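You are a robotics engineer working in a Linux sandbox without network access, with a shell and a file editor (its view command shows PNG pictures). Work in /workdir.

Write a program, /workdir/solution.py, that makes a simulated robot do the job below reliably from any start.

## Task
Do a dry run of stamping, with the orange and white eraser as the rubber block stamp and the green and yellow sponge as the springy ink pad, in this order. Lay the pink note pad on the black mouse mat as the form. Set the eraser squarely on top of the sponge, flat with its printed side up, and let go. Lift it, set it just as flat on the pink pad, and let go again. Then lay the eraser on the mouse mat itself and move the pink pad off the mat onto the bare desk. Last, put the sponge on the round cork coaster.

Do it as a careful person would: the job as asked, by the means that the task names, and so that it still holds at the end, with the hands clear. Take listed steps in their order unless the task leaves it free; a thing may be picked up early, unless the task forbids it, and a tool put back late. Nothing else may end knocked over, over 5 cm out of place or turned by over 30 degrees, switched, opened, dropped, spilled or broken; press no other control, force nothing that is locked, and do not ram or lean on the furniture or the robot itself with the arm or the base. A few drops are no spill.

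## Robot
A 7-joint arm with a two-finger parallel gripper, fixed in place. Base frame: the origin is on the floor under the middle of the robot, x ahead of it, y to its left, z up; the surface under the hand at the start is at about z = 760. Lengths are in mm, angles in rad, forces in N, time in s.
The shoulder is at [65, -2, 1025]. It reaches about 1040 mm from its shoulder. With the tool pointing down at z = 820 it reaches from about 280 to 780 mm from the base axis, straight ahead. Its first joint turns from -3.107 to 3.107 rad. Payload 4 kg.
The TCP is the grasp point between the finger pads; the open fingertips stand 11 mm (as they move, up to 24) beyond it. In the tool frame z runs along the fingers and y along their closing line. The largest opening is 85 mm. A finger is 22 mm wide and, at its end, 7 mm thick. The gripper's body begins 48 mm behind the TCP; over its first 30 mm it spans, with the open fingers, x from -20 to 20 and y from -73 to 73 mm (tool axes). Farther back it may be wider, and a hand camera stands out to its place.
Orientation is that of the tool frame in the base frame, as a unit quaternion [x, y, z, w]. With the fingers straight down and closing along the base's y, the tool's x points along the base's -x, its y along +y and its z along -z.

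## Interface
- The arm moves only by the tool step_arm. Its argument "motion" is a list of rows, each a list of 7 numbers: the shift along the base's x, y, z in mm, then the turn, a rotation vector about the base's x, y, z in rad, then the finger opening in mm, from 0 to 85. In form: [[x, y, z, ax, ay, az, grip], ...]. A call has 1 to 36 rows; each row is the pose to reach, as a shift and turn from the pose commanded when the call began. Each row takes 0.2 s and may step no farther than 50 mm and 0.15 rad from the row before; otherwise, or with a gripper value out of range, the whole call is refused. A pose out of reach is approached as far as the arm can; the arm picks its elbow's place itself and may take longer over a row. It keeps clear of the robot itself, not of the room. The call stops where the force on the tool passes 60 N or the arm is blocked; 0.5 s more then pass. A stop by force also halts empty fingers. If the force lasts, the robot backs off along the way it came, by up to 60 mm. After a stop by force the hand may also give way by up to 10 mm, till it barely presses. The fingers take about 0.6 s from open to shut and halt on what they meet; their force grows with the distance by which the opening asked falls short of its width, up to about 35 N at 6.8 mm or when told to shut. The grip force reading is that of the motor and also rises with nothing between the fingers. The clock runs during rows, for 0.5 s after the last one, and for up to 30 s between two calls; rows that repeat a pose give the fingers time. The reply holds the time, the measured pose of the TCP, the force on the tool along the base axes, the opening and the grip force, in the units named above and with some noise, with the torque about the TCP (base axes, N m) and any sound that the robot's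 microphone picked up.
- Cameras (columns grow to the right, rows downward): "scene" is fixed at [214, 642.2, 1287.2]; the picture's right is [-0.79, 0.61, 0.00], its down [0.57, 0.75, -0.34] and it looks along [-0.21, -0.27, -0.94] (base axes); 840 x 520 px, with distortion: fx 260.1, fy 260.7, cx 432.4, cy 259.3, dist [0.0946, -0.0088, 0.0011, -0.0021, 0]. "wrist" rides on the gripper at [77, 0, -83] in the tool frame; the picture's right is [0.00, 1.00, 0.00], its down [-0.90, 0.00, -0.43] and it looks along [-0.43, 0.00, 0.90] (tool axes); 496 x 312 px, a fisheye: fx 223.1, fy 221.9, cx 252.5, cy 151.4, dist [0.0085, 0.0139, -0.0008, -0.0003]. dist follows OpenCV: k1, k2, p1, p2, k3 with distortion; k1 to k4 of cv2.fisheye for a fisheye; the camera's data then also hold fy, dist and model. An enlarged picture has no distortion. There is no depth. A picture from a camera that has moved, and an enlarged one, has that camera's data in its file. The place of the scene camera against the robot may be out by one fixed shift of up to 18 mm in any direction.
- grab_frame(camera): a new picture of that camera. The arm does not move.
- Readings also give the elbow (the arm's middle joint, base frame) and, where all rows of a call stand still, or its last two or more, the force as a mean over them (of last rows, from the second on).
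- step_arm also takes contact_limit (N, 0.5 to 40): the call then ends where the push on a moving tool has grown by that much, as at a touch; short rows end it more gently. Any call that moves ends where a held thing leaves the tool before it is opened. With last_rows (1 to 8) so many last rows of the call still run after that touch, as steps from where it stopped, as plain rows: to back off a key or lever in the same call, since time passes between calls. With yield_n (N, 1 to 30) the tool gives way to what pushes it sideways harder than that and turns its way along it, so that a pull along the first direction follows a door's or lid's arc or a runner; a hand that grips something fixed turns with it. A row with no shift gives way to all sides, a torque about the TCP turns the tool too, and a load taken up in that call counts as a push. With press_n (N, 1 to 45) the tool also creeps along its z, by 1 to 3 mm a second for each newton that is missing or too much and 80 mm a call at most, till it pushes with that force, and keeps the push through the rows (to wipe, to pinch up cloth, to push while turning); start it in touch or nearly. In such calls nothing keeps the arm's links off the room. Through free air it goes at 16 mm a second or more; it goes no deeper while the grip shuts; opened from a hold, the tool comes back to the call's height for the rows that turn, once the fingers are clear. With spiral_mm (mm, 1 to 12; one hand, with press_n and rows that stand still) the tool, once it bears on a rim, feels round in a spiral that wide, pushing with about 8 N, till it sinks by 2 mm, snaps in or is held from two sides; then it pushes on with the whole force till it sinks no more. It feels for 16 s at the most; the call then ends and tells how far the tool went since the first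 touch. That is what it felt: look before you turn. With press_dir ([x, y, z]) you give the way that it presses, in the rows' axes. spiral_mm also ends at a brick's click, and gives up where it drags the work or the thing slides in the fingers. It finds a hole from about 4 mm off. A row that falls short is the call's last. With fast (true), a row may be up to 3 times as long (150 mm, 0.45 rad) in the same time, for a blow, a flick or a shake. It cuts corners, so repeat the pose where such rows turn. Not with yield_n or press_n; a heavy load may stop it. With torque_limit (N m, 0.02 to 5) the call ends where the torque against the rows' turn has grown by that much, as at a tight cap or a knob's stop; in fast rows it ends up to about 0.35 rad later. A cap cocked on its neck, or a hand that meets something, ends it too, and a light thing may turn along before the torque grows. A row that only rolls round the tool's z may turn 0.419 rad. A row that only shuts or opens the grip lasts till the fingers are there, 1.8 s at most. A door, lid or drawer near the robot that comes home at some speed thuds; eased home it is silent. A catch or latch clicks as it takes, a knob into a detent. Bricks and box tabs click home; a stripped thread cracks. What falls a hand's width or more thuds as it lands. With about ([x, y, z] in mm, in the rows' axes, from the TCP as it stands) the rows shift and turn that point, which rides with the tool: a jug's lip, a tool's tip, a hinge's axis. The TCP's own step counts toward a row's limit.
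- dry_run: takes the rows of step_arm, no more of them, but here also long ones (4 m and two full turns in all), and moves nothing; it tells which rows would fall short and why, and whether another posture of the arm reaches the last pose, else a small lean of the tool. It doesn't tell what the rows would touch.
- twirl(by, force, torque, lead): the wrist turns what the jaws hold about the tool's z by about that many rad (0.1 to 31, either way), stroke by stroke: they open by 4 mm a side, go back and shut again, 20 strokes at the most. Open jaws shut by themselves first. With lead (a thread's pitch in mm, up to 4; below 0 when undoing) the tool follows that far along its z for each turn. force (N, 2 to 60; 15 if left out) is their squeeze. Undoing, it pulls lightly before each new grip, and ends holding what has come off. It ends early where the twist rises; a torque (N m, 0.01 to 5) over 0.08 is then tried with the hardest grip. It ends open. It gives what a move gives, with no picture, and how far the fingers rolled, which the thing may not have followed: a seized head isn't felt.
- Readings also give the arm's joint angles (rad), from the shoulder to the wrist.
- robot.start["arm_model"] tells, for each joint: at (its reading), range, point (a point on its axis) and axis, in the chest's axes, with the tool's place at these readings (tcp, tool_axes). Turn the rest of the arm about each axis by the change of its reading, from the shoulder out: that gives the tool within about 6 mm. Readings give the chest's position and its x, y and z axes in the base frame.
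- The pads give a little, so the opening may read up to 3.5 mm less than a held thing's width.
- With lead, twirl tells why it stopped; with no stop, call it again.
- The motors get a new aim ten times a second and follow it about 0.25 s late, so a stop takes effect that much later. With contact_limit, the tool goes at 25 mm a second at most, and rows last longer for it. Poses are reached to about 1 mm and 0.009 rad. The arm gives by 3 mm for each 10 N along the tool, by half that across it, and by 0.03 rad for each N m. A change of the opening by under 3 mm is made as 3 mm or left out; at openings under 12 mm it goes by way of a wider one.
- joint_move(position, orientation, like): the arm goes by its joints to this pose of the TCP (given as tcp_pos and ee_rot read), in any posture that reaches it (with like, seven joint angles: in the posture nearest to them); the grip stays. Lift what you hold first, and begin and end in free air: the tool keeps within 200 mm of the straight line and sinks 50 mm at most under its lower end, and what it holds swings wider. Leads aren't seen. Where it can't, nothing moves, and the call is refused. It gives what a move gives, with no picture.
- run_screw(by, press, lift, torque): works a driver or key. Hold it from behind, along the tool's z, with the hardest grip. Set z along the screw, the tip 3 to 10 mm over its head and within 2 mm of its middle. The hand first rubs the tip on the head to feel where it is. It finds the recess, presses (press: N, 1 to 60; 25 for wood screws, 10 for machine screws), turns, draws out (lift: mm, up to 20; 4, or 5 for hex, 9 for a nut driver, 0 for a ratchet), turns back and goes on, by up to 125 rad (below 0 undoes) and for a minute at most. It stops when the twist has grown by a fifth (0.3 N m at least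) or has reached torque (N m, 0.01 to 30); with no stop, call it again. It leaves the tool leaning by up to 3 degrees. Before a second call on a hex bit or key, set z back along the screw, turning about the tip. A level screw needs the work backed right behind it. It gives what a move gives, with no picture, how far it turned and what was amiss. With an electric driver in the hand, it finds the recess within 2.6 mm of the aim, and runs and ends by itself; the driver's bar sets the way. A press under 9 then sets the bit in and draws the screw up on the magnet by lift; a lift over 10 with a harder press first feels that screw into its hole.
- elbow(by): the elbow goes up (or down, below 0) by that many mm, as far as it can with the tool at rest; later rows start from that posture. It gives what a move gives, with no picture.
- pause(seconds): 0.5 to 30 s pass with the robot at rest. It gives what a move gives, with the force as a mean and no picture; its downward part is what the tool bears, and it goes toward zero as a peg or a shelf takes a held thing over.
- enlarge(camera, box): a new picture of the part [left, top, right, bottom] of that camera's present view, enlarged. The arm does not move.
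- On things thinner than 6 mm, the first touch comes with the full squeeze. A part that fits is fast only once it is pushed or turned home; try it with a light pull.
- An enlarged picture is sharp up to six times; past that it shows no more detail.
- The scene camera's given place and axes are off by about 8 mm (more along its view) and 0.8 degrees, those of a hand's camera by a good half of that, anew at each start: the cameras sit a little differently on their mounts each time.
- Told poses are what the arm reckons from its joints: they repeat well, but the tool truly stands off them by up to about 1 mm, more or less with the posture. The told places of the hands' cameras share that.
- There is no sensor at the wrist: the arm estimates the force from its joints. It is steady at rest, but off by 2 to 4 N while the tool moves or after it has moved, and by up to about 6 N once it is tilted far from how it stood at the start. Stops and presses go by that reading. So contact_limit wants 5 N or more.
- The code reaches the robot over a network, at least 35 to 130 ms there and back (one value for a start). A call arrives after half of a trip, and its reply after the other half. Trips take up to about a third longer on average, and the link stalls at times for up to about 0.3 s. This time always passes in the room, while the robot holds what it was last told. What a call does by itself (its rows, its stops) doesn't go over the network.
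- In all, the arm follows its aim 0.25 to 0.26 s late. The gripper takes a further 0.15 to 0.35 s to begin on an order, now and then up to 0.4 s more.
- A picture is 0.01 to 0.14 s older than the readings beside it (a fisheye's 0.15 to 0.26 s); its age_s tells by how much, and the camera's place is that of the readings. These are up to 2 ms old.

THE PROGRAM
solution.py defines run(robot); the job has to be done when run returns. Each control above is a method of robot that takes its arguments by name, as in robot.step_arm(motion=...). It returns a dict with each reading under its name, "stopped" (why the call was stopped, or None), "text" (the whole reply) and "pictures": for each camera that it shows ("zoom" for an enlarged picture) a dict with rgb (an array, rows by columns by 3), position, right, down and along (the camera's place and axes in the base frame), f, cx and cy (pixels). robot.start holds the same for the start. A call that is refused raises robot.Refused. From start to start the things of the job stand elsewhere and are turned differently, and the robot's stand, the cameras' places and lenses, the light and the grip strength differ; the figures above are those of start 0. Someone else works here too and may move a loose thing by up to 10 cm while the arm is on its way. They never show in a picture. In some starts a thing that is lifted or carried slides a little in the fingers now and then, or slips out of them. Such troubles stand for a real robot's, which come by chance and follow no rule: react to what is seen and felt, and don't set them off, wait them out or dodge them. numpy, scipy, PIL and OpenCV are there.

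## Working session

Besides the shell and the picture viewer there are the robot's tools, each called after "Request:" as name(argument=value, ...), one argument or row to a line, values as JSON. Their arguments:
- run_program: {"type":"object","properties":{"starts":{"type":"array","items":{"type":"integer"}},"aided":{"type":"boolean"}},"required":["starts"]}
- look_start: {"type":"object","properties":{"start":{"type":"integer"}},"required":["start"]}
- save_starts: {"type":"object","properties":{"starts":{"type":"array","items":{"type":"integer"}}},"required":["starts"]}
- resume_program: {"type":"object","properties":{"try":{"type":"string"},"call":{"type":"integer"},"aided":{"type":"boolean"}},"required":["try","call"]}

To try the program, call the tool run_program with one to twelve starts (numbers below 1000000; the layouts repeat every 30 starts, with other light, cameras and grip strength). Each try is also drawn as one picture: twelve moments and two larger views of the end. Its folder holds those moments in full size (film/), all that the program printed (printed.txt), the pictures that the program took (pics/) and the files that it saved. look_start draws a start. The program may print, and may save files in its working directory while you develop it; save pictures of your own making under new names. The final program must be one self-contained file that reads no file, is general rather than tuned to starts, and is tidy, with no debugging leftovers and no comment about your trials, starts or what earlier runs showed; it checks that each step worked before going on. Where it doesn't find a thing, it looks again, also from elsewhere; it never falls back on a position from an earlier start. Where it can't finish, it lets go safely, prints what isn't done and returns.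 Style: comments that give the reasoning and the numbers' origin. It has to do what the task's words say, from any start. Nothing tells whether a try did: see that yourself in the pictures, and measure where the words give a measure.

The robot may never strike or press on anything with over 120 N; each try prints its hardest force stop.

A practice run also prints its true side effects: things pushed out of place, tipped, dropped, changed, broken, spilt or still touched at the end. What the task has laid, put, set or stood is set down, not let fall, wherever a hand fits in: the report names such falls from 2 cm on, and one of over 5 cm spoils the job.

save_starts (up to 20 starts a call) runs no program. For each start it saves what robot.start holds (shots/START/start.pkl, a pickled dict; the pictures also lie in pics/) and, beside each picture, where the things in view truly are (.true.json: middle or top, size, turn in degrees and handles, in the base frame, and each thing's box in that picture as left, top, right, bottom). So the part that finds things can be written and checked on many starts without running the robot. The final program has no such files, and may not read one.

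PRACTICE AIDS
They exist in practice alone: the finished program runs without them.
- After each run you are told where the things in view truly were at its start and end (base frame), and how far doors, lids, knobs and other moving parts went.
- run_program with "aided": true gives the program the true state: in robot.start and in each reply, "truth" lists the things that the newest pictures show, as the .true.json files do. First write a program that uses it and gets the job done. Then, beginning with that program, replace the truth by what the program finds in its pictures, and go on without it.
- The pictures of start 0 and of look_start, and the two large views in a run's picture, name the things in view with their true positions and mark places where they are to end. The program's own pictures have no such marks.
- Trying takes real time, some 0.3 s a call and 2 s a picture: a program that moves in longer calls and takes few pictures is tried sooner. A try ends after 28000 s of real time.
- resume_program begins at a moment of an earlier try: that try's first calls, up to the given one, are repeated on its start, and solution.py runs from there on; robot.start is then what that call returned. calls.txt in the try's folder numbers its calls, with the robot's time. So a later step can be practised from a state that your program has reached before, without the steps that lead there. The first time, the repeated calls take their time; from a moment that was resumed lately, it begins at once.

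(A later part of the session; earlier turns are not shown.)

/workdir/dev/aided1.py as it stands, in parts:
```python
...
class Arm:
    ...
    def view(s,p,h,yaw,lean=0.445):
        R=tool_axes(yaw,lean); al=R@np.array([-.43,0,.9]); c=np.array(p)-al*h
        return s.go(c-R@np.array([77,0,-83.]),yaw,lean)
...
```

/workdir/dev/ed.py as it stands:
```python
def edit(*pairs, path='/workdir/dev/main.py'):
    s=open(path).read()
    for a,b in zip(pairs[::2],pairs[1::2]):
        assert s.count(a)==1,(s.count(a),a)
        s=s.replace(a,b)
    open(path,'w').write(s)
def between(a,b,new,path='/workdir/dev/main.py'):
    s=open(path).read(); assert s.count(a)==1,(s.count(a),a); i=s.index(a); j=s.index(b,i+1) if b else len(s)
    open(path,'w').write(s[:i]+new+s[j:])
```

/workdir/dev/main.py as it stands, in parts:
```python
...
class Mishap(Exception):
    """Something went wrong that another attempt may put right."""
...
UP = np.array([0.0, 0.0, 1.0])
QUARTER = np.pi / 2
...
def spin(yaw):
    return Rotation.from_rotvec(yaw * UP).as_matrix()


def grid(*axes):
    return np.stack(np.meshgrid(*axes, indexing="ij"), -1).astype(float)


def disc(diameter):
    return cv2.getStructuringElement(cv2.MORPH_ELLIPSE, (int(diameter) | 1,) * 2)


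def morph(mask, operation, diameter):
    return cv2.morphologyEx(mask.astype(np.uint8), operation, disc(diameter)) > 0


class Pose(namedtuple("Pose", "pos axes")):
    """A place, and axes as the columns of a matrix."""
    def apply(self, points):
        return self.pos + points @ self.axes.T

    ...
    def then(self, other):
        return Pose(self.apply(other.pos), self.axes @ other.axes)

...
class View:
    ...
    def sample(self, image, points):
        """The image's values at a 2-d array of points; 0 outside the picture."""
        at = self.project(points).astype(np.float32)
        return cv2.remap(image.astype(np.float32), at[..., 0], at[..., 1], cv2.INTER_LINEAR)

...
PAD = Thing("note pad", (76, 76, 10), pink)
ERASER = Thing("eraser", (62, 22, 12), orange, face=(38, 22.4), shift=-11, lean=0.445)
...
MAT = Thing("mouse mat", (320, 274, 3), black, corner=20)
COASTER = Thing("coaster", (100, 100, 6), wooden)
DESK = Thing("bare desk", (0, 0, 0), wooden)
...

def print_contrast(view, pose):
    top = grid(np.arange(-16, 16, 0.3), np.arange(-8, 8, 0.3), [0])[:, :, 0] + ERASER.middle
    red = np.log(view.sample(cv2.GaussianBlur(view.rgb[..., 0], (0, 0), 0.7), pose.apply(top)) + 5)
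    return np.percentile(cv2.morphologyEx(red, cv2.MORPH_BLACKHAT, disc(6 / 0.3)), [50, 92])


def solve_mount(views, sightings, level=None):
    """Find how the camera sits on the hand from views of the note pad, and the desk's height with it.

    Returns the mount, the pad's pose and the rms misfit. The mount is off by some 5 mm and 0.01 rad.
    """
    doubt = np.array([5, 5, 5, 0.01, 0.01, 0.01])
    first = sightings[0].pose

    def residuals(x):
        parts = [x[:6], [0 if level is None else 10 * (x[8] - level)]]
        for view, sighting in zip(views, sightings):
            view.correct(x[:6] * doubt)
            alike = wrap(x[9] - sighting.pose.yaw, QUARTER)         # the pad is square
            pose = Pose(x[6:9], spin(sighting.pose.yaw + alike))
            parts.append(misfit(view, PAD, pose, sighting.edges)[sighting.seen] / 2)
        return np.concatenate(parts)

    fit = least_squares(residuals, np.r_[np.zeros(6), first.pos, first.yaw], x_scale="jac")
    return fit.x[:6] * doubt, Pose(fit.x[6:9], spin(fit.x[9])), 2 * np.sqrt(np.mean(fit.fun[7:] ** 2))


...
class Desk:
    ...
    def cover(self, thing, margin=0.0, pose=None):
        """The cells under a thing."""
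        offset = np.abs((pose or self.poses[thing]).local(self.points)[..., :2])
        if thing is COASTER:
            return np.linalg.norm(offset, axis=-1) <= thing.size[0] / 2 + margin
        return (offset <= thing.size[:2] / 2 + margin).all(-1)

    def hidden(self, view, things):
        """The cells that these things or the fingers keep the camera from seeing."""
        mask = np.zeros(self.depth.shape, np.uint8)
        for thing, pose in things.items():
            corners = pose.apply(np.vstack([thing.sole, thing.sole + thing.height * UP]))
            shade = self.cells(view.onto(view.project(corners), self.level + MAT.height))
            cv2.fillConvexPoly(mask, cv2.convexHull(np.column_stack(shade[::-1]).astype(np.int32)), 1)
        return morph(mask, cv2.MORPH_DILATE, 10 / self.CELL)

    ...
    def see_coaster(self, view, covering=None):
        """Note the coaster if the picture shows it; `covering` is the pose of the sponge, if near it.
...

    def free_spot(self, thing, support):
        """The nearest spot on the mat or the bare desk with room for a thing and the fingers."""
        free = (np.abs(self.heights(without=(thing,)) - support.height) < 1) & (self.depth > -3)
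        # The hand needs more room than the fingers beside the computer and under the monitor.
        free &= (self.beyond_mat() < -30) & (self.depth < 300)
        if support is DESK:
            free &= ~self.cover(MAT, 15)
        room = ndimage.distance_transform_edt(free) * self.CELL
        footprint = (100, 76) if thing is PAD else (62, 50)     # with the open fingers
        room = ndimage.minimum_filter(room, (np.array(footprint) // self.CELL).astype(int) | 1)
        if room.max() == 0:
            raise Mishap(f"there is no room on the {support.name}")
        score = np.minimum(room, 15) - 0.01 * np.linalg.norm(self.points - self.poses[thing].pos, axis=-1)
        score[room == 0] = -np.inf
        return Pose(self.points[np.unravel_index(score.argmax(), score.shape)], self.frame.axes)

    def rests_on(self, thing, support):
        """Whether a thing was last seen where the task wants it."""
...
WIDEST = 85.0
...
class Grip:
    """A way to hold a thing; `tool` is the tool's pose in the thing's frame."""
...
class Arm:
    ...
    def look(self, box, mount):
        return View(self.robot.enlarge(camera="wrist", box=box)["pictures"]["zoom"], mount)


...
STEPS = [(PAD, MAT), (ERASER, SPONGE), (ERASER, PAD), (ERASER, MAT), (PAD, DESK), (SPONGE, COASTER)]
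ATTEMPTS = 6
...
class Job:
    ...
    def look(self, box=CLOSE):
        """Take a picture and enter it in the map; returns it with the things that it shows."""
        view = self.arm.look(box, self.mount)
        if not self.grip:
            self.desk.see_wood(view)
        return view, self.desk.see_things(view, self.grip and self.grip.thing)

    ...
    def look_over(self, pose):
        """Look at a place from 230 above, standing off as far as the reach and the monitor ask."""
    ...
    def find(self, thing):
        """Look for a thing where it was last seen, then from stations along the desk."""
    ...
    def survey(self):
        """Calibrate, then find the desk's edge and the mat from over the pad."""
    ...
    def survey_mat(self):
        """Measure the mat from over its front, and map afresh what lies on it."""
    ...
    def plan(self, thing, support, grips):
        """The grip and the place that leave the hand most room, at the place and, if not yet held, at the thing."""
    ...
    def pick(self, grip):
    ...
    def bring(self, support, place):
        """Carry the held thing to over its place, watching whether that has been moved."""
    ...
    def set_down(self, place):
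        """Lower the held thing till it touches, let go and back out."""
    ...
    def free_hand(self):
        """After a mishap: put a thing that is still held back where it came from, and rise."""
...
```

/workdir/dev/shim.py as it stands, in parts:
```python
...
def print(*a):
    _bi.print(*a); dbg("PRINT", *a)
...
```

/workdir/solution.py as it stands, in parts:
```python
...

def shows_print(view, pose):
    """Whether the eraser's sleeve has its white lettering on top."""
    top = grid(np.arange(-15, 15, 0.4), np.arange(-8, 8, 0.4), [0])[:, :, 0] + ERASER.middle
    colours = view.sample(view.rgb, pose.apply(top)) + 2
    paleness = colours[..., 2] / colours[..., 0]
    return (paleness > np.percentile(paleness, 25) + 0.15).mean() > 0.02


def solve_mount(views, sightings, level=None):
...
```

```bash
cd /workdir && sed -n 680,1100p dev/main.py; cat dev/shim.py; cat dev/build.py; cat dev/ed.py
```

```text
# -------------------------------------------------------------------------------------- the job

STEPS = [(PAD, MAT), (ERASER, SPONGE), (ERASER, PAD), (ERASER, MAT), (PAD, DESK), (SPONGE, COASTER)]
ATTEMPTS = 6
TRAVEL = 95.0       # height of the TCP over the desk with an empty hand: the fingers clear the mouse
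CLEARANCE = 12.0    # under a carried thing: room for it to slide, yet no fall to speak of
SHORT = 130.0       # from this far off, a carried thing does not yet hide its place


class Job:
    def __init__(self, robot):
        self.arm, self.refused = Arm(robot), robot.Refused
        self.mount, self.desk = np.zeros(6), None
        self.grip = self.source = None      # while something is held: how, and where it came from

    # ---- looking

    def look(self, box=CLOSE):
        """Take a picture and enter it in the map; returns it with the things that it shows."""
        view = self.arm.look(box, self.mount)
        if not self.grip:
            self.desk.see_wood(view)
        return view, self.desk.see_things(view, self.grip and self.grip.thing)

    def travel(self, tool):
        """Go to a pose with an empty hand, first rising clear of all that lies on the desk."""
        low = self.desk.level + TRAVEL - self.arm.tool.pos[2]
        if low > 5:
            self.arm.withdraw(low / -self.arm.tool.axes[2, 2])
        self.arm.move(tool)

    def station(self, x, depth=45.0):
        """Look straight down from over the front of the desk; the fingers then hide only the floor."""
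        frame = self.desk.frame
        self.travel(viewpoint(frame.apply(np.array([x, depth, 0])), 300, frame.yaw + QUARTER))

    def look_over(self, pose):
        """Look at a place from 230 above, standing off as far as the reach and the monitor ask."""
        for lean in np.arange(LOOK_DOWN, 1.3, 0.1):
            tool = viewpoint(pose.pos, 230, azimuth(pose.pos), lean)
            if stretch(tool) < REACH - 20 and self.desk.frame.local(tool.pos)[1] < 230:
                break
        self.travel(tool)
        return self.look()

    def find(self, thing):
        """Look for a thing where it was last seen, then from stations along the desk."""
        def shown(view, seen):
            return self.desk.see_coaster(view) if thing is COASTER else thing in seen

        if thing in self.desk.poses and shown(*self.look_over(self.desk.poses[thing])):
            return
        self.desk.poses.pop(thing, None)
        mat = self.desk.frame.local(self.desk.poses[MAT].pos)[0]
        # Never past the middle of the mat, where the computer stands; each picture spans 600.
        offsets = (560, 280, 0) if thing is COASTER else (280, 560, 0)
        for depth, offset in grid([45, 140], offsets).reshape(-1, 2):
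            self.station(mat - np.sign(mat) * offset, depth)
            if shown(*self.look(AHEAD)) and shown(*self.look_over(self.desk.poses[thing])):
                return
        self.desk.poses.pop(thing, None)
        raise Mishap(f"the {thing.name} is not to be found")

    def sight_pad(self):
        """Find the note pad before anything is known, from a ring close round the robot, where the air is free."""
        def on_ring(heading, radius=340.0):
            # Farther round than 1.3 rad, the upper arm would meet the scene camera's mast.
            heading = np.clip(heading, -1.3, 1.3)
            return np.r_[SHOULDER[:2], DESK_LEVEL + 260] + radius * spin(heading)[:, 0]

        def sight(heading, box):
            self.arm.move(Pose(on_ring(heading), tool_axes(heading, LOOK_DOWN)))
            view = self.arm.look(box, self.mount)
            near = [pose for pose in guesses(view, PAD, DESK_LEVEL) if np.linalg.norm(pose.pos - SHOULDER) < REACH]
            sighting = best_sighting(view, PAD, near, height_doubt=8)
            return sighting.pose if sighting and sighting.fit > 0.7 else None

        # Draw in before the camera swings round.
        start = self.arm.tool
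        ahead = azimuth(start.pos)
        self.arm.move(Pose(on_ring(ahead, np.linalg.norm((start.pos - SHOULDER)[:2])), start.axes),
                      Pose(on_ring(ahead), start.axes))
        for heading in sorted((-1.2, -0.6, 0.0, 0.45, 0.9, 1.3), key=lambda h: abs(h - ahead)):
            # Pink light in the computer can pass for the pad once, but not from two places.
            first = sight(heading, WIDE)
            second = first and sight(azimuth(first.pos), CLOSE)
            if second and second.distance(first) < 40:
                return second
        raise Mishap("the note pad is not to be found")

    def calibrate(self):
        """Measure the camera's mount and the desk's height on the note pad; returns the pad's pose.

        Turning the hand half round shows the mount's shift, and a change of height its tilt.
        """
        pad, views, sightings = self.sight_pad(), [], []
        heading = azimuth(pad.pos)

        def add_view(height, turn, lean):
            self.arm.move(viewpoint(pad.pos, height, heading + turn, lean))
            view = self.arm.look(NARROW, self.mount)
            sighting = best_sighting(view, PAD, guesses(view, PAD, DESK_LEVEL), height_doubt=8)
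            if not sighting:
                raise Mishap("the note pad is out of sight")
            views.append(view)
            sightings.append(sighting)
            return sighting.pose

        pad = add_view(280, -QUARTER, LOOK_DOWN)
        add_view(200, QUARTER, LOOK_DOWN)
        add_view(200, 0, LOOK_DOWN)
        pad = solve_mount(views, sightings)[1]
        # These pictures give the height to about 12 mm; a light touch on the pad gives it to half a mm.
        self.arm.opening = 20.0
        tip = PAD.height + fingertip(self.arm.opening)
        self.arm.move(Pose(pad.pos + (tip + 25) * UP, tool_axes(heading, 0)))
        touched = self.arm.move(self.arm.tool.shifted(-50 * UP), speed=10, feel=True)
        level = self.arm.tool.pos[2] - tip
        self.arm.withdraw(60)
        self.arm.opening = WIDEST
        add_view(200, 0, 0)
        mount, pad, error = solve_mount(views, sightings, level)
        if not touched or error > 1.0:      # 0.3 is usual
            raise Mishap("the note pad did not lie still while the camera was calibrated")
        self.mount = mount
        return Pose(np.r_[pad.pos[:2], level], pad.axes)

    def survey(self):
        """Calibrate, then find the desk's edge and the mat from over the pad."""
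        pad = self.calibrate()
        self.arm.move(viewpoint(pad.pos, 320, azimuth(pad.pos)))
        view = self.arm.look(WIDE, self.mount)
        self.desk = Desk(front_edge(view, pad))
        self.desk.note(PAD, pad)
        self.station(0)
        view = self.arm.look(WIDE, self.mount)
        mat = self.desk.find_mat(view)
        if mat is None:
            raise Mishap("the mouse mat is not to be found")
        self.desk.poses[MAT] = mat
        self.look(AHEAD)

    def survey_mat(self):
        """Measure the mat from over its front, and map afresh what lies on it."""
        desk = self.desk
        self.station(desk.frame.local(desk.poses[MAT].pos)[0])
        view = self.arm.look(AHEAD, self.mount)
        sighting = best_sighting(view, MAT, [desk.poses[MAT]], height_doubt=0.1)
        if not sighting:
            raise Mishap("the mouse mat is not where it seemed to be")
        desk.poses[MAT] = sighting.pose
        desk.see_wood(view)
        desk.see_things(view)
        desk.see_mat(view)

    # ---- planning

    def plan(self, thing, support, grips):
        """The grip and the place that leave the hand most room, at the place and, if not yet held, at the thing."""
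        desk = self.desk
        heights = desk.heights(without=(thing,))
        swollen = [(cv2.dilate(heights, disc(2 * margin / desk.CELL)), weight)
                   for margin, weight in ((2, 0.3), (6, 0.05), (12, 0.01))]

        def strain(grip, pose):
            tool, points = pose.then(grip.tool), pose.apply(grip.outline(grip.opening))
            if stretch(tool) > REACH or abs(facing(tool)) > 2.3:
                return np.inf
            cells, rise = desk.cells(points), points[:, 2] - desk.level
            crowding = sum(weight * np.maximum(map_[cells] - rise - 4, 0).sum() for map_, weight in swollen)
            return crowding + abs(facing(tool)) + max(stretch(tool) - 680, 0) / 10

        source, places = desk.poses[thing], desk.places(thing, support)
        options = [(grip.cost + (0 if self.grip else strain(grip, source)), grip) for grip in grips]
        options = [(cost + strain(grip, place) + abs(wrap(place.yaw - source.yaw)), grip, place)
                   for cost, grip in options if cost < np.inf for place in places]
        cost, grip, place = min(options, key=lambda option: option[0], default=(np.inf, None, None))
        if cost > 400:      # only the computer costs that much
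            raise Mishap(f"the hand cannot bring the {thing.name} to the {support.name}")
        return grip, place

    # ---- handling

    def held_pose(self):
        pose = self.arm.tool.then(self.grip.tool.inverse())
        return Pose(pose.pos, spin(pose.yaw))

    def check_grip(self):
        if not self.arm.holds(self.grip):
            raise Mishap(f"the {self.grip.thing.name} is not in the fingers")

    def pick(self, grip):
        arm, thing = self.arm, grip.thing
        arm.opening = grip.opening
        above = (thing.height + CLEARANCE) * UP
        tool = self.desk.poses[thing].then(grip.tool)
        self.travel(tool.shifted(-(self.desk.level + TRAVEL + 15 - tool.pos[2]) / -tool.axes[2, 2] * tool.axes[:, 2]))
        # The last look is from just above the thing, since it may be moved at any time.
        expected = self.desk.poses[thing]
        if arm.move(tool.shifted(above), speed=25, feel=True):
            raise Mishap(f"something is in the way above the {thing.name}")
        view, seen = self.look()
        source = self.desk.poses[thing]
        turn = wrap(source.yaw - expected.yaw, QUARTER if thing is PAD else np.pi)
        if (thing not in seen or source.distance(expected) > 12 or abs(turn) > 0.2
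                or abs(source.pos[2] - expected.pos[2]) > 4):
            raise Mishap(f"the {thing.name} is no longer where it was")
        self.desk.poses[thing] = source = Pose(source.pos, spin(expected.yaw + turn))
        tool = source.then(grip.tool)
        arm.move(tool.shifted(above))
        if arm.move(tool, speed=15, feel=True) and arm.tool.pos[2] > tool.pos[2] + 3:
            raise Mishap(f"the fingers met something beside the {thing.name}")
        arm.fingers(grip.shut)
        self.grip, self.source = grip, source
        self.check_grip()
        arm.move(arm.tool.shifted(CLEARANCE * UP), speed=50)
        self.check_grip()
        if not confirms(self.look()[0], thing, self.held_pose()):
            raise Mishap(f"the {thing.name} does not sit in the fingers as it should")

    def carry(self, goal, short=0.0):
        """Carry the held thing just clear of the ground to over `goal`, or to `short` of it."""
        desk, grip, start = self.desk, self.grip, self.held_pose()
        end = goal.then(grip.tool)
        turn = facing(end) - facing(self.arm.tool) + wrap(azimuth(end.pos) - azimuth(self.arm.tool.pos))
        outline = grip.outline(grip.width)
        path = desk.route(grip.thing, outline[outline[:, 2] < 25], start, goal, turn)
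        poses = [Pose(pos, spin(start.yaw + t)) for pos, t in zip(path, np.linspace(0, turn, len(path)))]
        heights = cv2.dilate(np.minimum(desk.heights(without=(grip.thing,)), desk.ON_MAT), disc(10 / desk.CELL))
        needed = [(heights[desk.cells(pose.apply(outline))] - outline[:, 2]).max() for pose in poses]
        rise = ndimage.maximum_filter1d(needed, 3) + CLEARANCE      # a step early, since the arm rounds corners
        poses = [pose.shifted(up * UP).then(grip.tool) for pose, up in zip(poses, rise)
                 if pose.distance(goal) >= short]
        if poses:
            self.arm.move(*poses, speed=100)
        self.check_grip()

    def bring(self, support, place):
        """Carry the held thing to over its place, watching whether that has been moved."""
        desk, grip = self.desk, self.grip
        if support in (MAT, DESK):
            self.carry(place)
            return place
        for short in (SHORT, 0, 0, 0):
            self.carry(place, short)
            before = desk.poses[support]
            view, seen = self.look()
            if support is COASTER:
                if short:
                    desk.see_coaster(view, self.held_pose())
            elif support not in seen and not short:
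                self.carry(place.shifted(-SHORT * spin(self.arm.tool.yaw)[:, 0]))
                if support not in self.look()[1]:
                    break
            desk.poses[grip.thing] = self.held_pose()
            place = self.plan(grip.thing, support, [grip])[1]
            if not short and desk.poses[support].distance(before) < 5:
                self.carry(place)
                return place
        raise Mishap(f"the {support.name} is no longer there")

    def set_down(self, place):
        """Lower the held thing till it touches, let go and back out."""
        arm, grip = self.arm, self.grip
        # The touch is felt late and faintly, so aim below; less so where the sponge would just give.
        soft = grip.thing is SPONGE or place.pos[2] > self.desk.level + SPONGE.height - 5
        tool = place.then(grip.tool)
        arm.move(tool.shifted(-(1.5 if soft else 6) * UP), speed=10, feel=True)
        if arm.tool.pos[2] > tool.pos[2] + CLEARANCE and place is not self.source:
            raise Mishap(f"something lies where the {grip.thing.name} is to go")
        arm.fingers(grip.opening)
        self.desk.poses[grip.thing], self.grip = place, None
        arm.withdraw(90)

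    def free_hand(self):
        """After a mishap: put a thing that is still held back where it came from, and rise."""
        if self.grip and self.arm.holds(self.grip):
            try:
                self.carry(self.source)
                self.set_down(self.source)
            except Mishap:
                if self.arm.holds(self.grip):
                    self.arm.move(self.arm.tool.shifted(-60 * UP), speed=10, feel=True)
        if self.grip:
            self.desk.poses[self.grip.thing] = self.held_pose()
            self.arm.fingers(self.grip.opening)
            self.grip = None
        if self.desk and self.arm.tool.pos[2] < self.desk.level + TRAVEL - 5:
            self.arm.withdraw(80)

    def transfer(self, thing, support, doubtful):
        """Set a thing on a support and see that it lies there; if `doubtful`, first look for both."""
        desk = self.desk
        if support is MAT:
            self.survey_mat()
        for item in (support, thing):
            if item not in (MAT, DESK) and (doubtful or item not in desk.poses):
                self.find(item)
        grips = [Grip(thing, quarters, lean) for quarters in range(4) for lean in (0, 0.25, 0.445, 0.61, 0.75)]
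        grip, place = self.plan(thing, support, [grip for grip in grips if grip.width < WIDEST - 5])
        self.pick(grip)
        self.set_down(self.bring(support, place))
        view, seen = self.look()
        if support is COASTER and thing in seen and desk.see_coaster(view, desk.poses[thing]):
            seen.append(COASTER)
        if thing not in seen or support not in seen + [MAT, DESK] or not desk.rests_on(thing, support):
            raise Mishap(f"the {thing.name} does not lie as it should on the {support.name}")

    def persist(self, action):
        """Call action(again) until it goes through without a mishap."""
        for attempt in range(ATTEMPTS):
            try:
                return action(attempt > 0)
            except (Mishap, self.refused) as mishap:
                print(f"Mishap: {mishap}")
                self.free_hand()
        raise Mishap(f"gave up after {ATTEMPTS} attempts")


def run(robot):
    job, todo = Job(robot), list(STEPS)
    try:
        job.persist(lambda again: job.survey())
        while todo:
            job.persist(lambda again: job.transfer(*todo[0], doubtful=again))
            todo.pop(0)
        print("Done.")
    except (Mishap, robot.Refused) as mishap:
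        print(f"Stopped: {mishap}. Not done: " + ", ".join(f"{a.name} onto {b.name}" for a, b in todo))


# ======== development shim (not part of the final program) ========
import pickle as _pickle, builtins as _bi, time as _time, traceback as _tb, sys as _sys
_out = open("out.txt", "w"); _LOG = []; _T = {}; _J = [None]
def print(*a):
    _bi.print(*a); dbg("PRINT", *a)
def dbg(*a): _bi.print(*a, file=_out, flush=True)
def _stack():
    f = _sys._getframe(2); n = []
    while f:
        if f.f_code.co_name in ("sight_pad","calibrate","survey","survey_mat","find","look_over","pick","bring","carry","set_down","transfer","free_hand","review","roll","finish"): n.append(f.f_code.co_name)
        f = f.f_back
    return "/".join(n[::-1][-2:])
_NAMES = {"note pad":"sticky notes","eraser":"eraser","sponge":"sponge","mouse mat":"mouse mat","coaster":"coaster"}
class _Robot:
    def __init__(s, r): s.r = r; s.start = r.start; s.Refused = r.Refused; s.n = 0; s.last = r.start
    def step_arm(s, **k):
        s.n += 1; r = s.r.step_arm(**k); s.last = r
        dbg(f"  [{s.n}] t={r['clock']:.0f} {_stack()} rows={len(k['motion'])} z={r['tcp_pos'][2]} w={r['grip_width']} f={r['grip_force']} F={r['ft_force']} q6,7={r['joint angles'][5:]}", r["stopped"] or "")
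        return r
    def enlarge(s, **k):
        s.n += 1; r = s.r.enlarge(**k); j = _J[0]
        for t in r.get("truth") or []: _T[t["name"]] = t
        _LOG.append(dict(name=_stack(), n=s.n, pic=r["pictures"]["zoom"], truth=r.get("truth"), mount=j.mount, box=k["box"],
                         frame=j.desk and tuple(j.desk.frame), poses=j.desk and {t.name: tuple(p) for t, p in j.desk.poses.items()},
                         held=j.grip and j.grip.thing.name, held_pose=j.grip and tuple(j.held_pose()), read={a: b for a, b in s.last.items() if a not in ("pictures", "truth")}))
        dbg(f"  [{s.n}] PIC {len(_LOG)-1} {_stack()}")
        return r
def _wrapm(cls, name, after):
    f = getattr(cls, name)
    def g(self, *a, **k):
        t = _time.process_time(); r = f(self, *a, **k); after(self, r, _time.process_time() - t, *a); return r
    setattr(cls, name, g)
def _err(th, p):
    t = _T.get(_NAMES[th.name])
    return "" if not t else f" err={np.round(p.pos + [0,0,th.height/2] - t['centre'],1)} tilt={t.get('tilt')}"
def _uv(d, p): return f"{np.round(d.frame.local(p.pos))} yaw={np.degrees(wrap(p.yaw-d.frame.yaw)):.0f}"
_wrapm(Desk, "see_things", lambda d, r, t, *a: dbg(f"      sees ({t:.1f}s)", "; ".join(f"{th.name} {_uv(d, d.poses[th])}{_err(th, d.poses[th])}" for th in r)))
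_wrapm(Desk, "see_coaster", lambda d, r, t, *a: dbg("      coaster", r, r and _uv(d, d.poses[COASTER]) + _err(COASTER, d.poses[COASTER])))
_wrapm(Job, "plan", lambda j, r, t, *a: dbg(f"    plan ({t:.1f}s) {a[0].name}->{a[1].name} width={r[0].width} lean={np.arctan2(r[0].tool.axes[2,0],-r[0].tool.axes[2,2]):.2f} toolyaw={np.degrees(wrap(r[1].then(r[0].tool).yaw-j.desk.frame.yaw)):.0f} place={_uv(j.desk, r[1])} stretch={stretch(r[1].then(r[0].tool)):.0f}"))
_wrapm(Job, "calibrate", lambda j, r, t, *a: dbg("    mount", np.round(j.mount[:3], 1), np.round(np.degrees(j.mount[3:]), 2), "level", r.pos[2].round(1), _err(PAD, r)))
_MAPS = []
_wrapm(Desk, "route", lambda d, r, t, *a: _MAPS.append(dict(n=len(_LOG), name=a[0].name, h=np.minimum(d.heights(without=(a[0],)), 255).astype(np.uint8), path=np.column_stack(d.cells(r)))))
_init = Job.__init__
def _i(self, robot): _init(self, robot); _J[0] = self
Job.__init__ = _i
_run = run
def run(robot):
    try: _run(_Robot(robot))
    except Exception: dbg(_tb.format_exc()); _bi.print(_tb.format_exc()[-600:])
    finally:
        j = _J[0]
        if j.desk and MAT in j.desk.poses: _MAPS.append(dict(n=len(_LOG), name="end", h=np.minimum(j.desk.heights(), 255).astype(np.uint8), path=np.zeros((0, 2), int)))
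        _pickle.dump(_LOG, open("log.pkl", "wb")); _pickle.dump(_MAPS, open("maps.pkl", "wb"))
import sys
src=open('/workdir/dev/main.py').read()
if len(sys.argv)<2 or sys.argv[1]!='final': src+=open('/workdir/dev/shim.py').read()+'\n'+'\n'.join(sys.argv[1:])+'\n'
compile(src,'solution.py','exec'); open('/workdir/solution.py','w').write(src)
def edit(*pairs, path='/workdir/dev/main.py'):
    s=open(path).read()
    for a,b in zip(pairs[::2],pairs[1::2]):
        assert s.count(a)==1,(s.count(a),a)
        s=s.replace(a,b)
    open(path,'w').write(s)
def between(a,b,new,path='/workdir/dev/main.py'):
    s=open(path).read(); assert s.count(a)==1,(s.count(a),a); i=s.index(a); j=s.index(b,i+1) if b else len(s)
    open(path,'w').write(s[:i]+new+s[j:])
```

```bash
cd /workdir && cat dev/t5.py; cat dev/t6.py; cat dev/mont.py; cat dev/maps.py; ls runs; python3 dev/t5.py 'runs/00[78]*'
```

```text
import sys,pickle,glob; sys.path.insert(0,'dev')
from main import *; from mont import mont; from maps import draw
TH={t.name:t for t in (PAD,ERASER,SPONGE,MAT,COASTER)}
def desk_of(l):
    D=Desk(Pose(*l['frame'])); D.poses={TH[k]:Pose(*p) for k,p in l['poses'].items()}; return D
if __name__=='__main__':
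  ims=[];n=[]
  for d in sorted(glob.glob(sys.argv[1])):
    L=pickle.load(open(d+'/log.pkl','rb'))
    ii=[i for i,l in enumerate(L) if l['name'].endswith('survey_mat')]
    if not ii: continue
    i=ii[0]; l=L[i]; v=View(l['pic'],l['mount']); D=desk_of(L[i+1]); D.see_wood(v); D.see_mat(v); h=D.heights()
    t={t['name']:t for t in l['truth']}['computer mouse']; m=Pose(np.array(t['centre']),spin(np.radians(t['yaw'])))
    q=m.local(D.points[(h==45)]); print(d,'mouse x',q[:,0].min().round(),q[:,0].max().round(),'y',q[:,1].min().round(),q[:,1].max().round())
    ims.append(draw(dict(h=np.minimum(h,255),path=[]))[:,300:560]); n.append(d[-2:])
  mont(ims,n,7,'dev/v.png')
import sys,pickle,glob; sys.path.insert(0,'/workdir/dev')
from t5 import *
ims=[];n=[]
for d in ['runs/008_start4','runs/008_start25','runs/007_start2']:
    L=pickle.load(open(d+'/log.pkl','rb')); l=L[8]; v=View(l['pic'],l['mount'])
    t={t['name']:t for t in l['truth']}['computer mouse']; m=Pose(np.array(t['centre'])-[0,0,20],spin(np.radians(t['yaw'])))
    P=m.apply(grid(np.arange(100,-100,-.5),np.arange(-90,70,.5),[0])[:,:,0][...,[1,0,2]])
    smooth = cv2.GaussianBlur(v.rgb, (0, 0), 2 / 1.7) + 2
    blue = v.sample(np.log(smooth[..., 2] / smooth[..., 1]), P)
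    slope = v.sample(np.hypot(*np.gradient(np.log(v.g + 6))), P)
    logo = v.sample((v.light > 0.4) & (np.abs(v.red) < 0.25) & (v.blue < 0), P)
    o=np.clip(v.sample(v.rgb,P)*3,0,255).astype(np.uint8)
    f=np.clip(np.dstack([slope*1500,logo*255,(blue-np.median(blue))*1000]),0,255).astype(np.uint8)
    for im in (o,f): cv2.rectangle(im,(180-67,200-127),(180+67,200+127),(255,255,0),1)
    ims+=[o,f]; n+=[d[-2:],'']
mont(ims,n,6,'dev/v.png')
import pickle,sys,cv2,numpy as np
def mont(ims,names,cols,out,size=None):
    H=max(i.shape[0] for i in ims); W=max(i.shape[1] for i in ims)
    t=[]
    for im,n in zip(ims,names):
        c=np.zeros((H,W,3),np.uint8); c[:im.shape[0],:im.shape[1]]=im; cv2.putText(c,str(n),(5,20),0,.6,(255,255,0),2); t.append(c)
    while len(t)%cols: t.append(t[0]*0)
    m=np.vstack([np.hstack(t[i:i+cols]) for i in range(0,len(t),cols)])
    if size: m=cv2.resize(m,None,fx=size,fy=size,interpolation=cv2.INTER_AREA)
    cv2.imwrite(out,m[...,::-1])
if __name__=='__main__':
    L=pickle.load(open(sys.argv[1]+'/log.pkl','rb')); idx=eval(sys.argv[2]); 
    mont([L[i]['pic']['rgb'] for i in idx],[f"{i} {L[i]['name']}" for i in idx],int(sys.argv[3]),'dev/v.png')
import pickle,sys,cv2,numpy as np
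sys.path.insert(0,'/workdir/dev')
from mont import mont
def draw(m):
    h=m['h'].astype(int); im=np.zeros(h.shape+(3,),np.uint8)
    for lo,c in [(0,(200,170,100)),(2,(60,60,60)),(5,(120,200,200)),(8,(255,120,200)),(11,(255,120,0)),(20,(90,90,200)),(34,(0,160,0)),(40,(200,40,40)),(100,(0,0,0))]: im[h>=lo]=c
    im[:,:50]//=3
    for i,j in m['path']: cv2.circle(im,(int(j),int(i)),1,(255,255,255),-1)
    return np.ascontiguousarray(np.rot90(im[100:680,30:260]))
if __name__=='__main__':
    ims=[];n=[]
    for r in sys.argv[2:]:
        M=pickle.load(open(r+'/maps.pkl','rb'))
        for i in eval(sys.argv[1]):
            if -len(M)<=i<len(M): ims.append(draw(M[i])); n.append(f"{r.split('_')[-1]} {i} {M[i]['name']}")
    mont(ims,n,3,'dev/v2.png')
003_start0
004_start10
005_start2
006_start1
006_start19
006_start20
006_start22
006_start5
006_start9
007_start2
007_start9
008_start1
008_start11
008_start13
008_start16
008_start17
008_start19
008_start22
008_start25
008_start4
008_start6
runs/007_start2 mouse x -43.0 39.0 y -38.0 82.0
runs/007_start9 mouse x -46.0 38.0 y -57.0 84.0
runs/008_start1 mouse x -44.0 36.0 y -51.0 69.0
runs/008_start11 mouse x -44.0 37.0 y -45.0 69.0
runs/008_start19 mouse x -46.0 36.0 y -64.0 78.0
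runs/008_start22 mouse x -43.0 35.0 y -52.0 70.0
runs/008_start25 mouse x -44.0 37.0 y -37.0 79.0
runs/008_start4 mouse x -41.0 31.0 y -31.0 62.0
runs/008_start6 mouse x -44.0 36.0 y -53.0 83.0
```

View /workdir/start0/pics/000_scene.png

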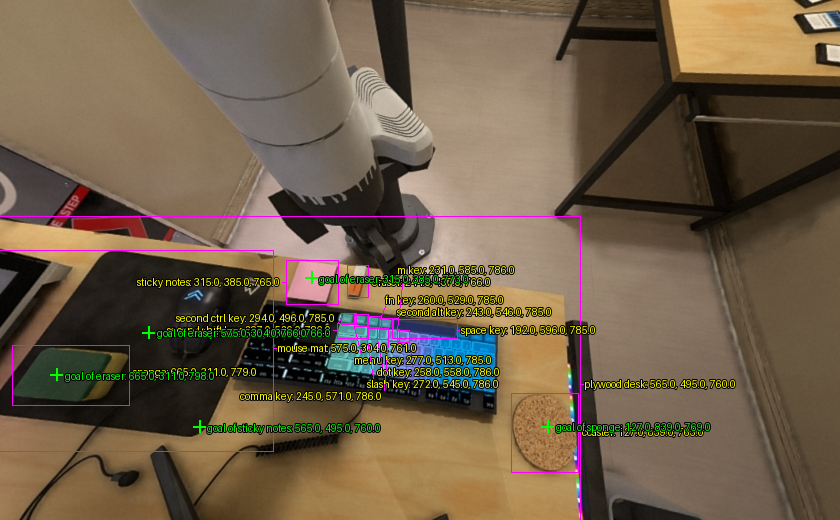

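```bash
cd /workdir && python3 dev/t6.py
```

```text
(no output)
```

View /workdir/dev/v.png

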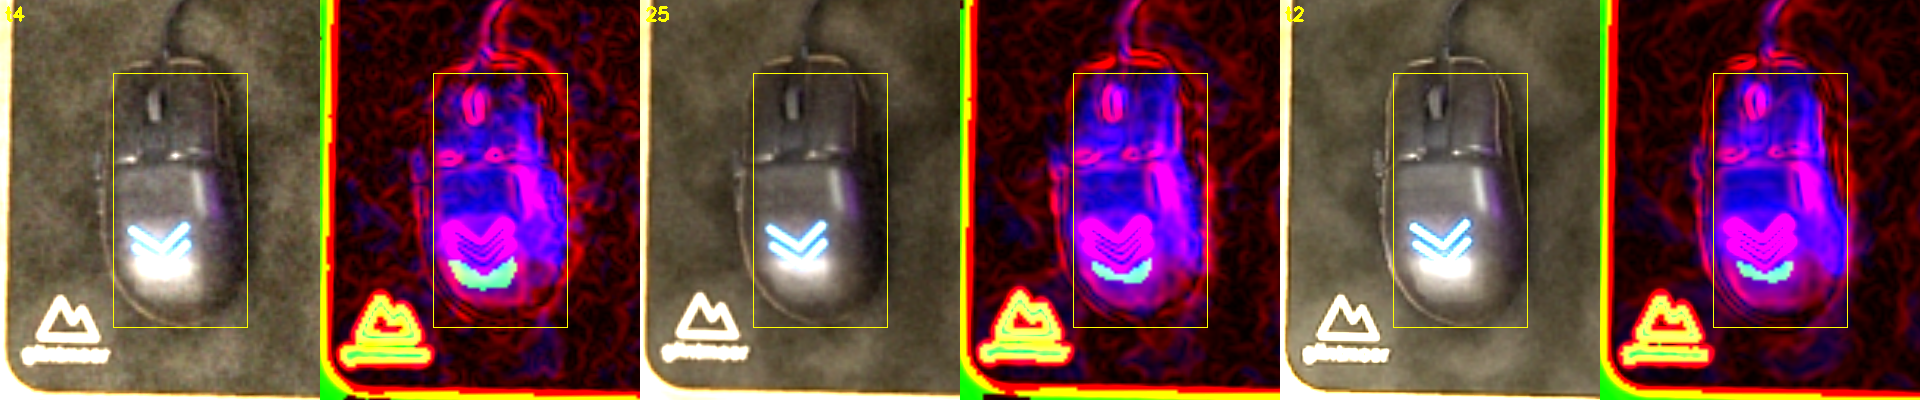

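```bash
cd /workdir && cat > /tmp/e.py <<'EOF'
import sys; sys.path.insert(0,'/workdir/dev')
from ed import *
between('''        logo = view.sample((view.light > 0.4)''','''        self.bare_mat = taken == 0''','''        things = {thing: pose for thing, pose in self.poses.items() if thing is not MAT}
        cloth = self.cover(MAT, -8) & ~self.hidden(view, things)
        bluish = cloth & (blue > np.median(blue[cloth]) + 0.1)
        # White is the maker's print on the cloth, unless it is a glint beside a wide bluish patch.
        white = view.sample((view.light > 0.4) & (np.abs(view.red) < 0.25) & (view.blue < 0), points) > 0.1
        glints = morph(morph(bluish & ~white, cv2.MORPH_OPEN, 20 / self.CELL), cv2.MORPH_DILATE, 36 / self.CELL)
        cloth &= ~morph(white & ~glints, cv2.MORPH_DILATE, 10 / self.CELL)
        edges = cloth & (slope > 4 * np.median(slope[cloth]))
        # Coloured light makes the cloth bluer too, but without edges.
        odd = edges | (cloth & bluish & morph(edges, cv2.MORPH_DILATE, 16 / self.CELL))
        odd = ndimage.binary_fill_holes(morph(odd, cv2.MORPH_CLOSE, 14 / self.CELL))
        # The outline has gaps; the hull of a thick patch and the edges round it closes them.
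        cores, count = ndimage.label(morph(odd, cv2.MORPH_OPEN, 28 / self.CELL))
        taken = odd.astype(np.uint8)
        for core in range(1, count + 1):
            body = odd & morph(cores == core, cv2.MORPH_DILATE, 30 / self.CELL)
            cv2.fillConvexPoly(taken, cv2.convexHull(np.argwhere(body)[:, ::-1].astype(np.int32)), 1)
''')
EOF
python3 /tmp/e.py && python3 dev/t5.py 'runs/00[78]*'
```

```text
runs/007_start2 mouse x -43.0 37.0 y -52.0 86.0
runs/007_start9 mouse x -46.0 38.0 y -59.0 86.0
runs/008_start1 mouse x -44.0 36.0 y -53.0 89.0
runs/008_start11 mouse x -44.0 37.0 y -55.0 83.0
runs/008_start19 mouse x -46.0 36.0 y -64.0 82.0
runs/008_start22 mouse x -43.0 37.0 y -52.0 78.0
runs/008_start25 mouse x -44.0 37.0 y -55.0 85.0
runs/008_start4 mouse x -41.0 39.0 y -56.0 62.0
runs/008_start6 mouse x -44.0 38.0 y -55.0 85.0
```

View /workdir/dev/v.png

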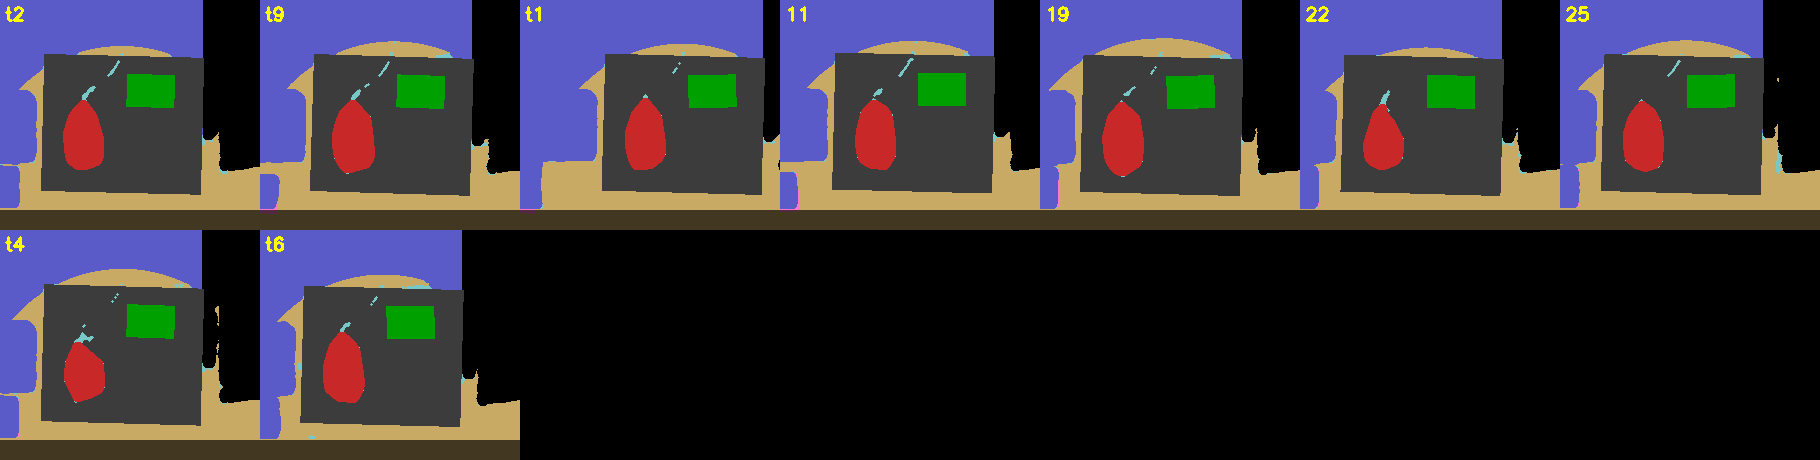

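```bash
cd /workdir && cat > /tmp/e.py <<'EOF'
import sys; sys.path.insert(0,'/workdir/dev')
from ed import *
edit('''        taken = odd.astype(np.uint8)
        for core in range(1, count + 1):
            body = odd & morph(cores == core, cv2.MORPH_DILATE, 30 / self.CELL)
            cv2.fillConvexPoly(taken, cv2.convexHull(np.argwhere(body)[:, ::-1].astype(np.int32)), 1)
        self.bare_mat = taken == 0
''','''        hulls = np.zeros(odd.shape, np.uint8)
        for core in range(1, count + 1):
            body = odd & morph(cores == core, cv2.MORPH_DILATE, 30 / self.CELL)
            cv2.fillConvexPoly(hulls, cv2.convexHull(np.argwhere(body)[:, ::-1].astype(np.int32)), 1)
        # The last 6 mm of a rounded black thing fade into the cloth.
        self.bare_mat = ~odd & ~morph(hulls, cv2.MORPH_DILATE, 12 / self.CELL)
''')
between('def print_contrast','def solve_mount','''def shows_print(view, pose):
    """Whether the top of the sleeve bears letters: strokes under 6 mm wide, a quarter darker than it."""
    top = grid(np.arange(-16, 16, 0.3), np.arange(-8, 8, 0.3), [0])[:, :, 0] + ERASER.middle
    red = np.log(view.sample(cv2.GaussianBlur(view.rgb[..., 0], (0, 0), 0.7), pose.apply(top)) + 5)
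    return np.percentile(cv2.morphologyEx(red, cv2.MORPH_BLACKHAT, disc(6 / 0.3)), 92) > 0.08


''')
between('''        if support is COASTER:
            turns, bases''','''    def free_spot''','''        base = self.free_spot(thing, support) if support in (MAT, DESK) else self.poses[support]
        # Any turn suits the round coaster; elsewhere the sides are set parallel, on the sponge lengthwise.
        step = np.pi / 12 if support is COASTER else QUARTER if PAD in (thing, support) else np.pi
        return [base.then(Pose(support.height * UP, spin(turn))) for turn in np.arange(0, 6.2, step)]

''')
edit('"""The cells that these things or the fingers keep the camera from seeing."""','"""The cells that these things keep the camera from seeing."""')
between('''    def transfer(self''',None,'''    def check(self, thing, support, view, seen):
        """Make sure from this picture that a thing lies on its support as the task asks."""
        desk = self.desk
        if support is COASTER and thing in seen and desk.see_coaster(view, desk.poses[thing]):
            seen = seen + [COASTER]
        if thing not in seen or support not in seen + [MAT, DESK] or not desk.rests_on(thing, support):
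            raise Mishap(f"the {thing.name} does not lie as it should on the {support.name}")
        if thing is ERASER and not shows_print(view, desk.poses[thing]):
            raise Mishap("the eraser's printed side is not up")

    def transfer(self, thing, support, doubtful):
        """Set a thing on a support and see that it lies there; if `doubtful`, first look for both."""
        desk = self.desk
        if support is MAT:
            self.survey_mat()
        for item in (support, thing):
            if item not in (MAT, DESK) and (doubtful or item not in desk.poses):
                self.find(item)
        if support is PAD and not desk.rests_on(PAD, MAT):      # the form belongs on the mat
            self.transfer(PAD, MAT, doubtful)
        grips = [Grip(thing, quarters, lean) for quarters in range(4) for lean in (0, 0.25, 0.445, 0.61, 0.75)]
        grip, place = self.plan(thing, support, [grip for grip in grips if grip.width < WIDEST - 5])
        self.pick(grip)
        self.set_down(self.bring(support, place))
        self.check(thing, support, *self.look())

    def still_holds(self, thing, support):
        """Look once more at a thing that should have its final place."""
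        try:
            self.check(thing, support, *self.look_over(self.desk.poses[thing]))
        except Mishap as mishap:
            print(f"On looking again: {mishap}")
            return False
        return True

    def persist(self, action):
        """Call action(again) until it goes through without a mishap."""
        for attempt in range(ATTEMPTS):
            try:
                return action(attempt > 0)
            except (Mishap, self.refused) as mishap:
                print(f"Mishap: {mishap}")
                self.free_hand()
        raise Mishap(f"gave up after {ATTEMPTS} attempts")


def run(robot):
    job, todo = Job(robot), list(STEPS)
    try:
        job.persist(lambda again: job.survey())
        for review in range(3):
            while todo:
                job.persist(lambda again: job.transfer(*todo[0], doubtful=again or review > 0))
                todo.pop(0)
            # The last three steps have to hold at the end. Looking at them also leaves the hand high and clear.
            todo = [step for step in STEPS[:2:-1] if not job.still_holds(*step)][::-1]
    except (Mishap, robot.Refused) as mishap:
        print(f"Stopped: {mishap}")
    print("Not done: " + ", ".join(f"{a.name} onto {b.name}" for a, b in todo) if todo else "Done.")
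''')
edit('''            todo = [step for step in STEPS[:2:-1] if not job.still_holds(*step)][::-1]
''','''            todo = [step for step in STEPS[:2:-1] if not job.still_holds(*step)][::-1]
            if not todo:
                break
''')
EOF
python3 /tmp/e.py && sed -i 's/"review","roll","finish"/"still_holds","roll"/' dev/shim.py && python3 dev/build.py
```

```text
(no output)
```

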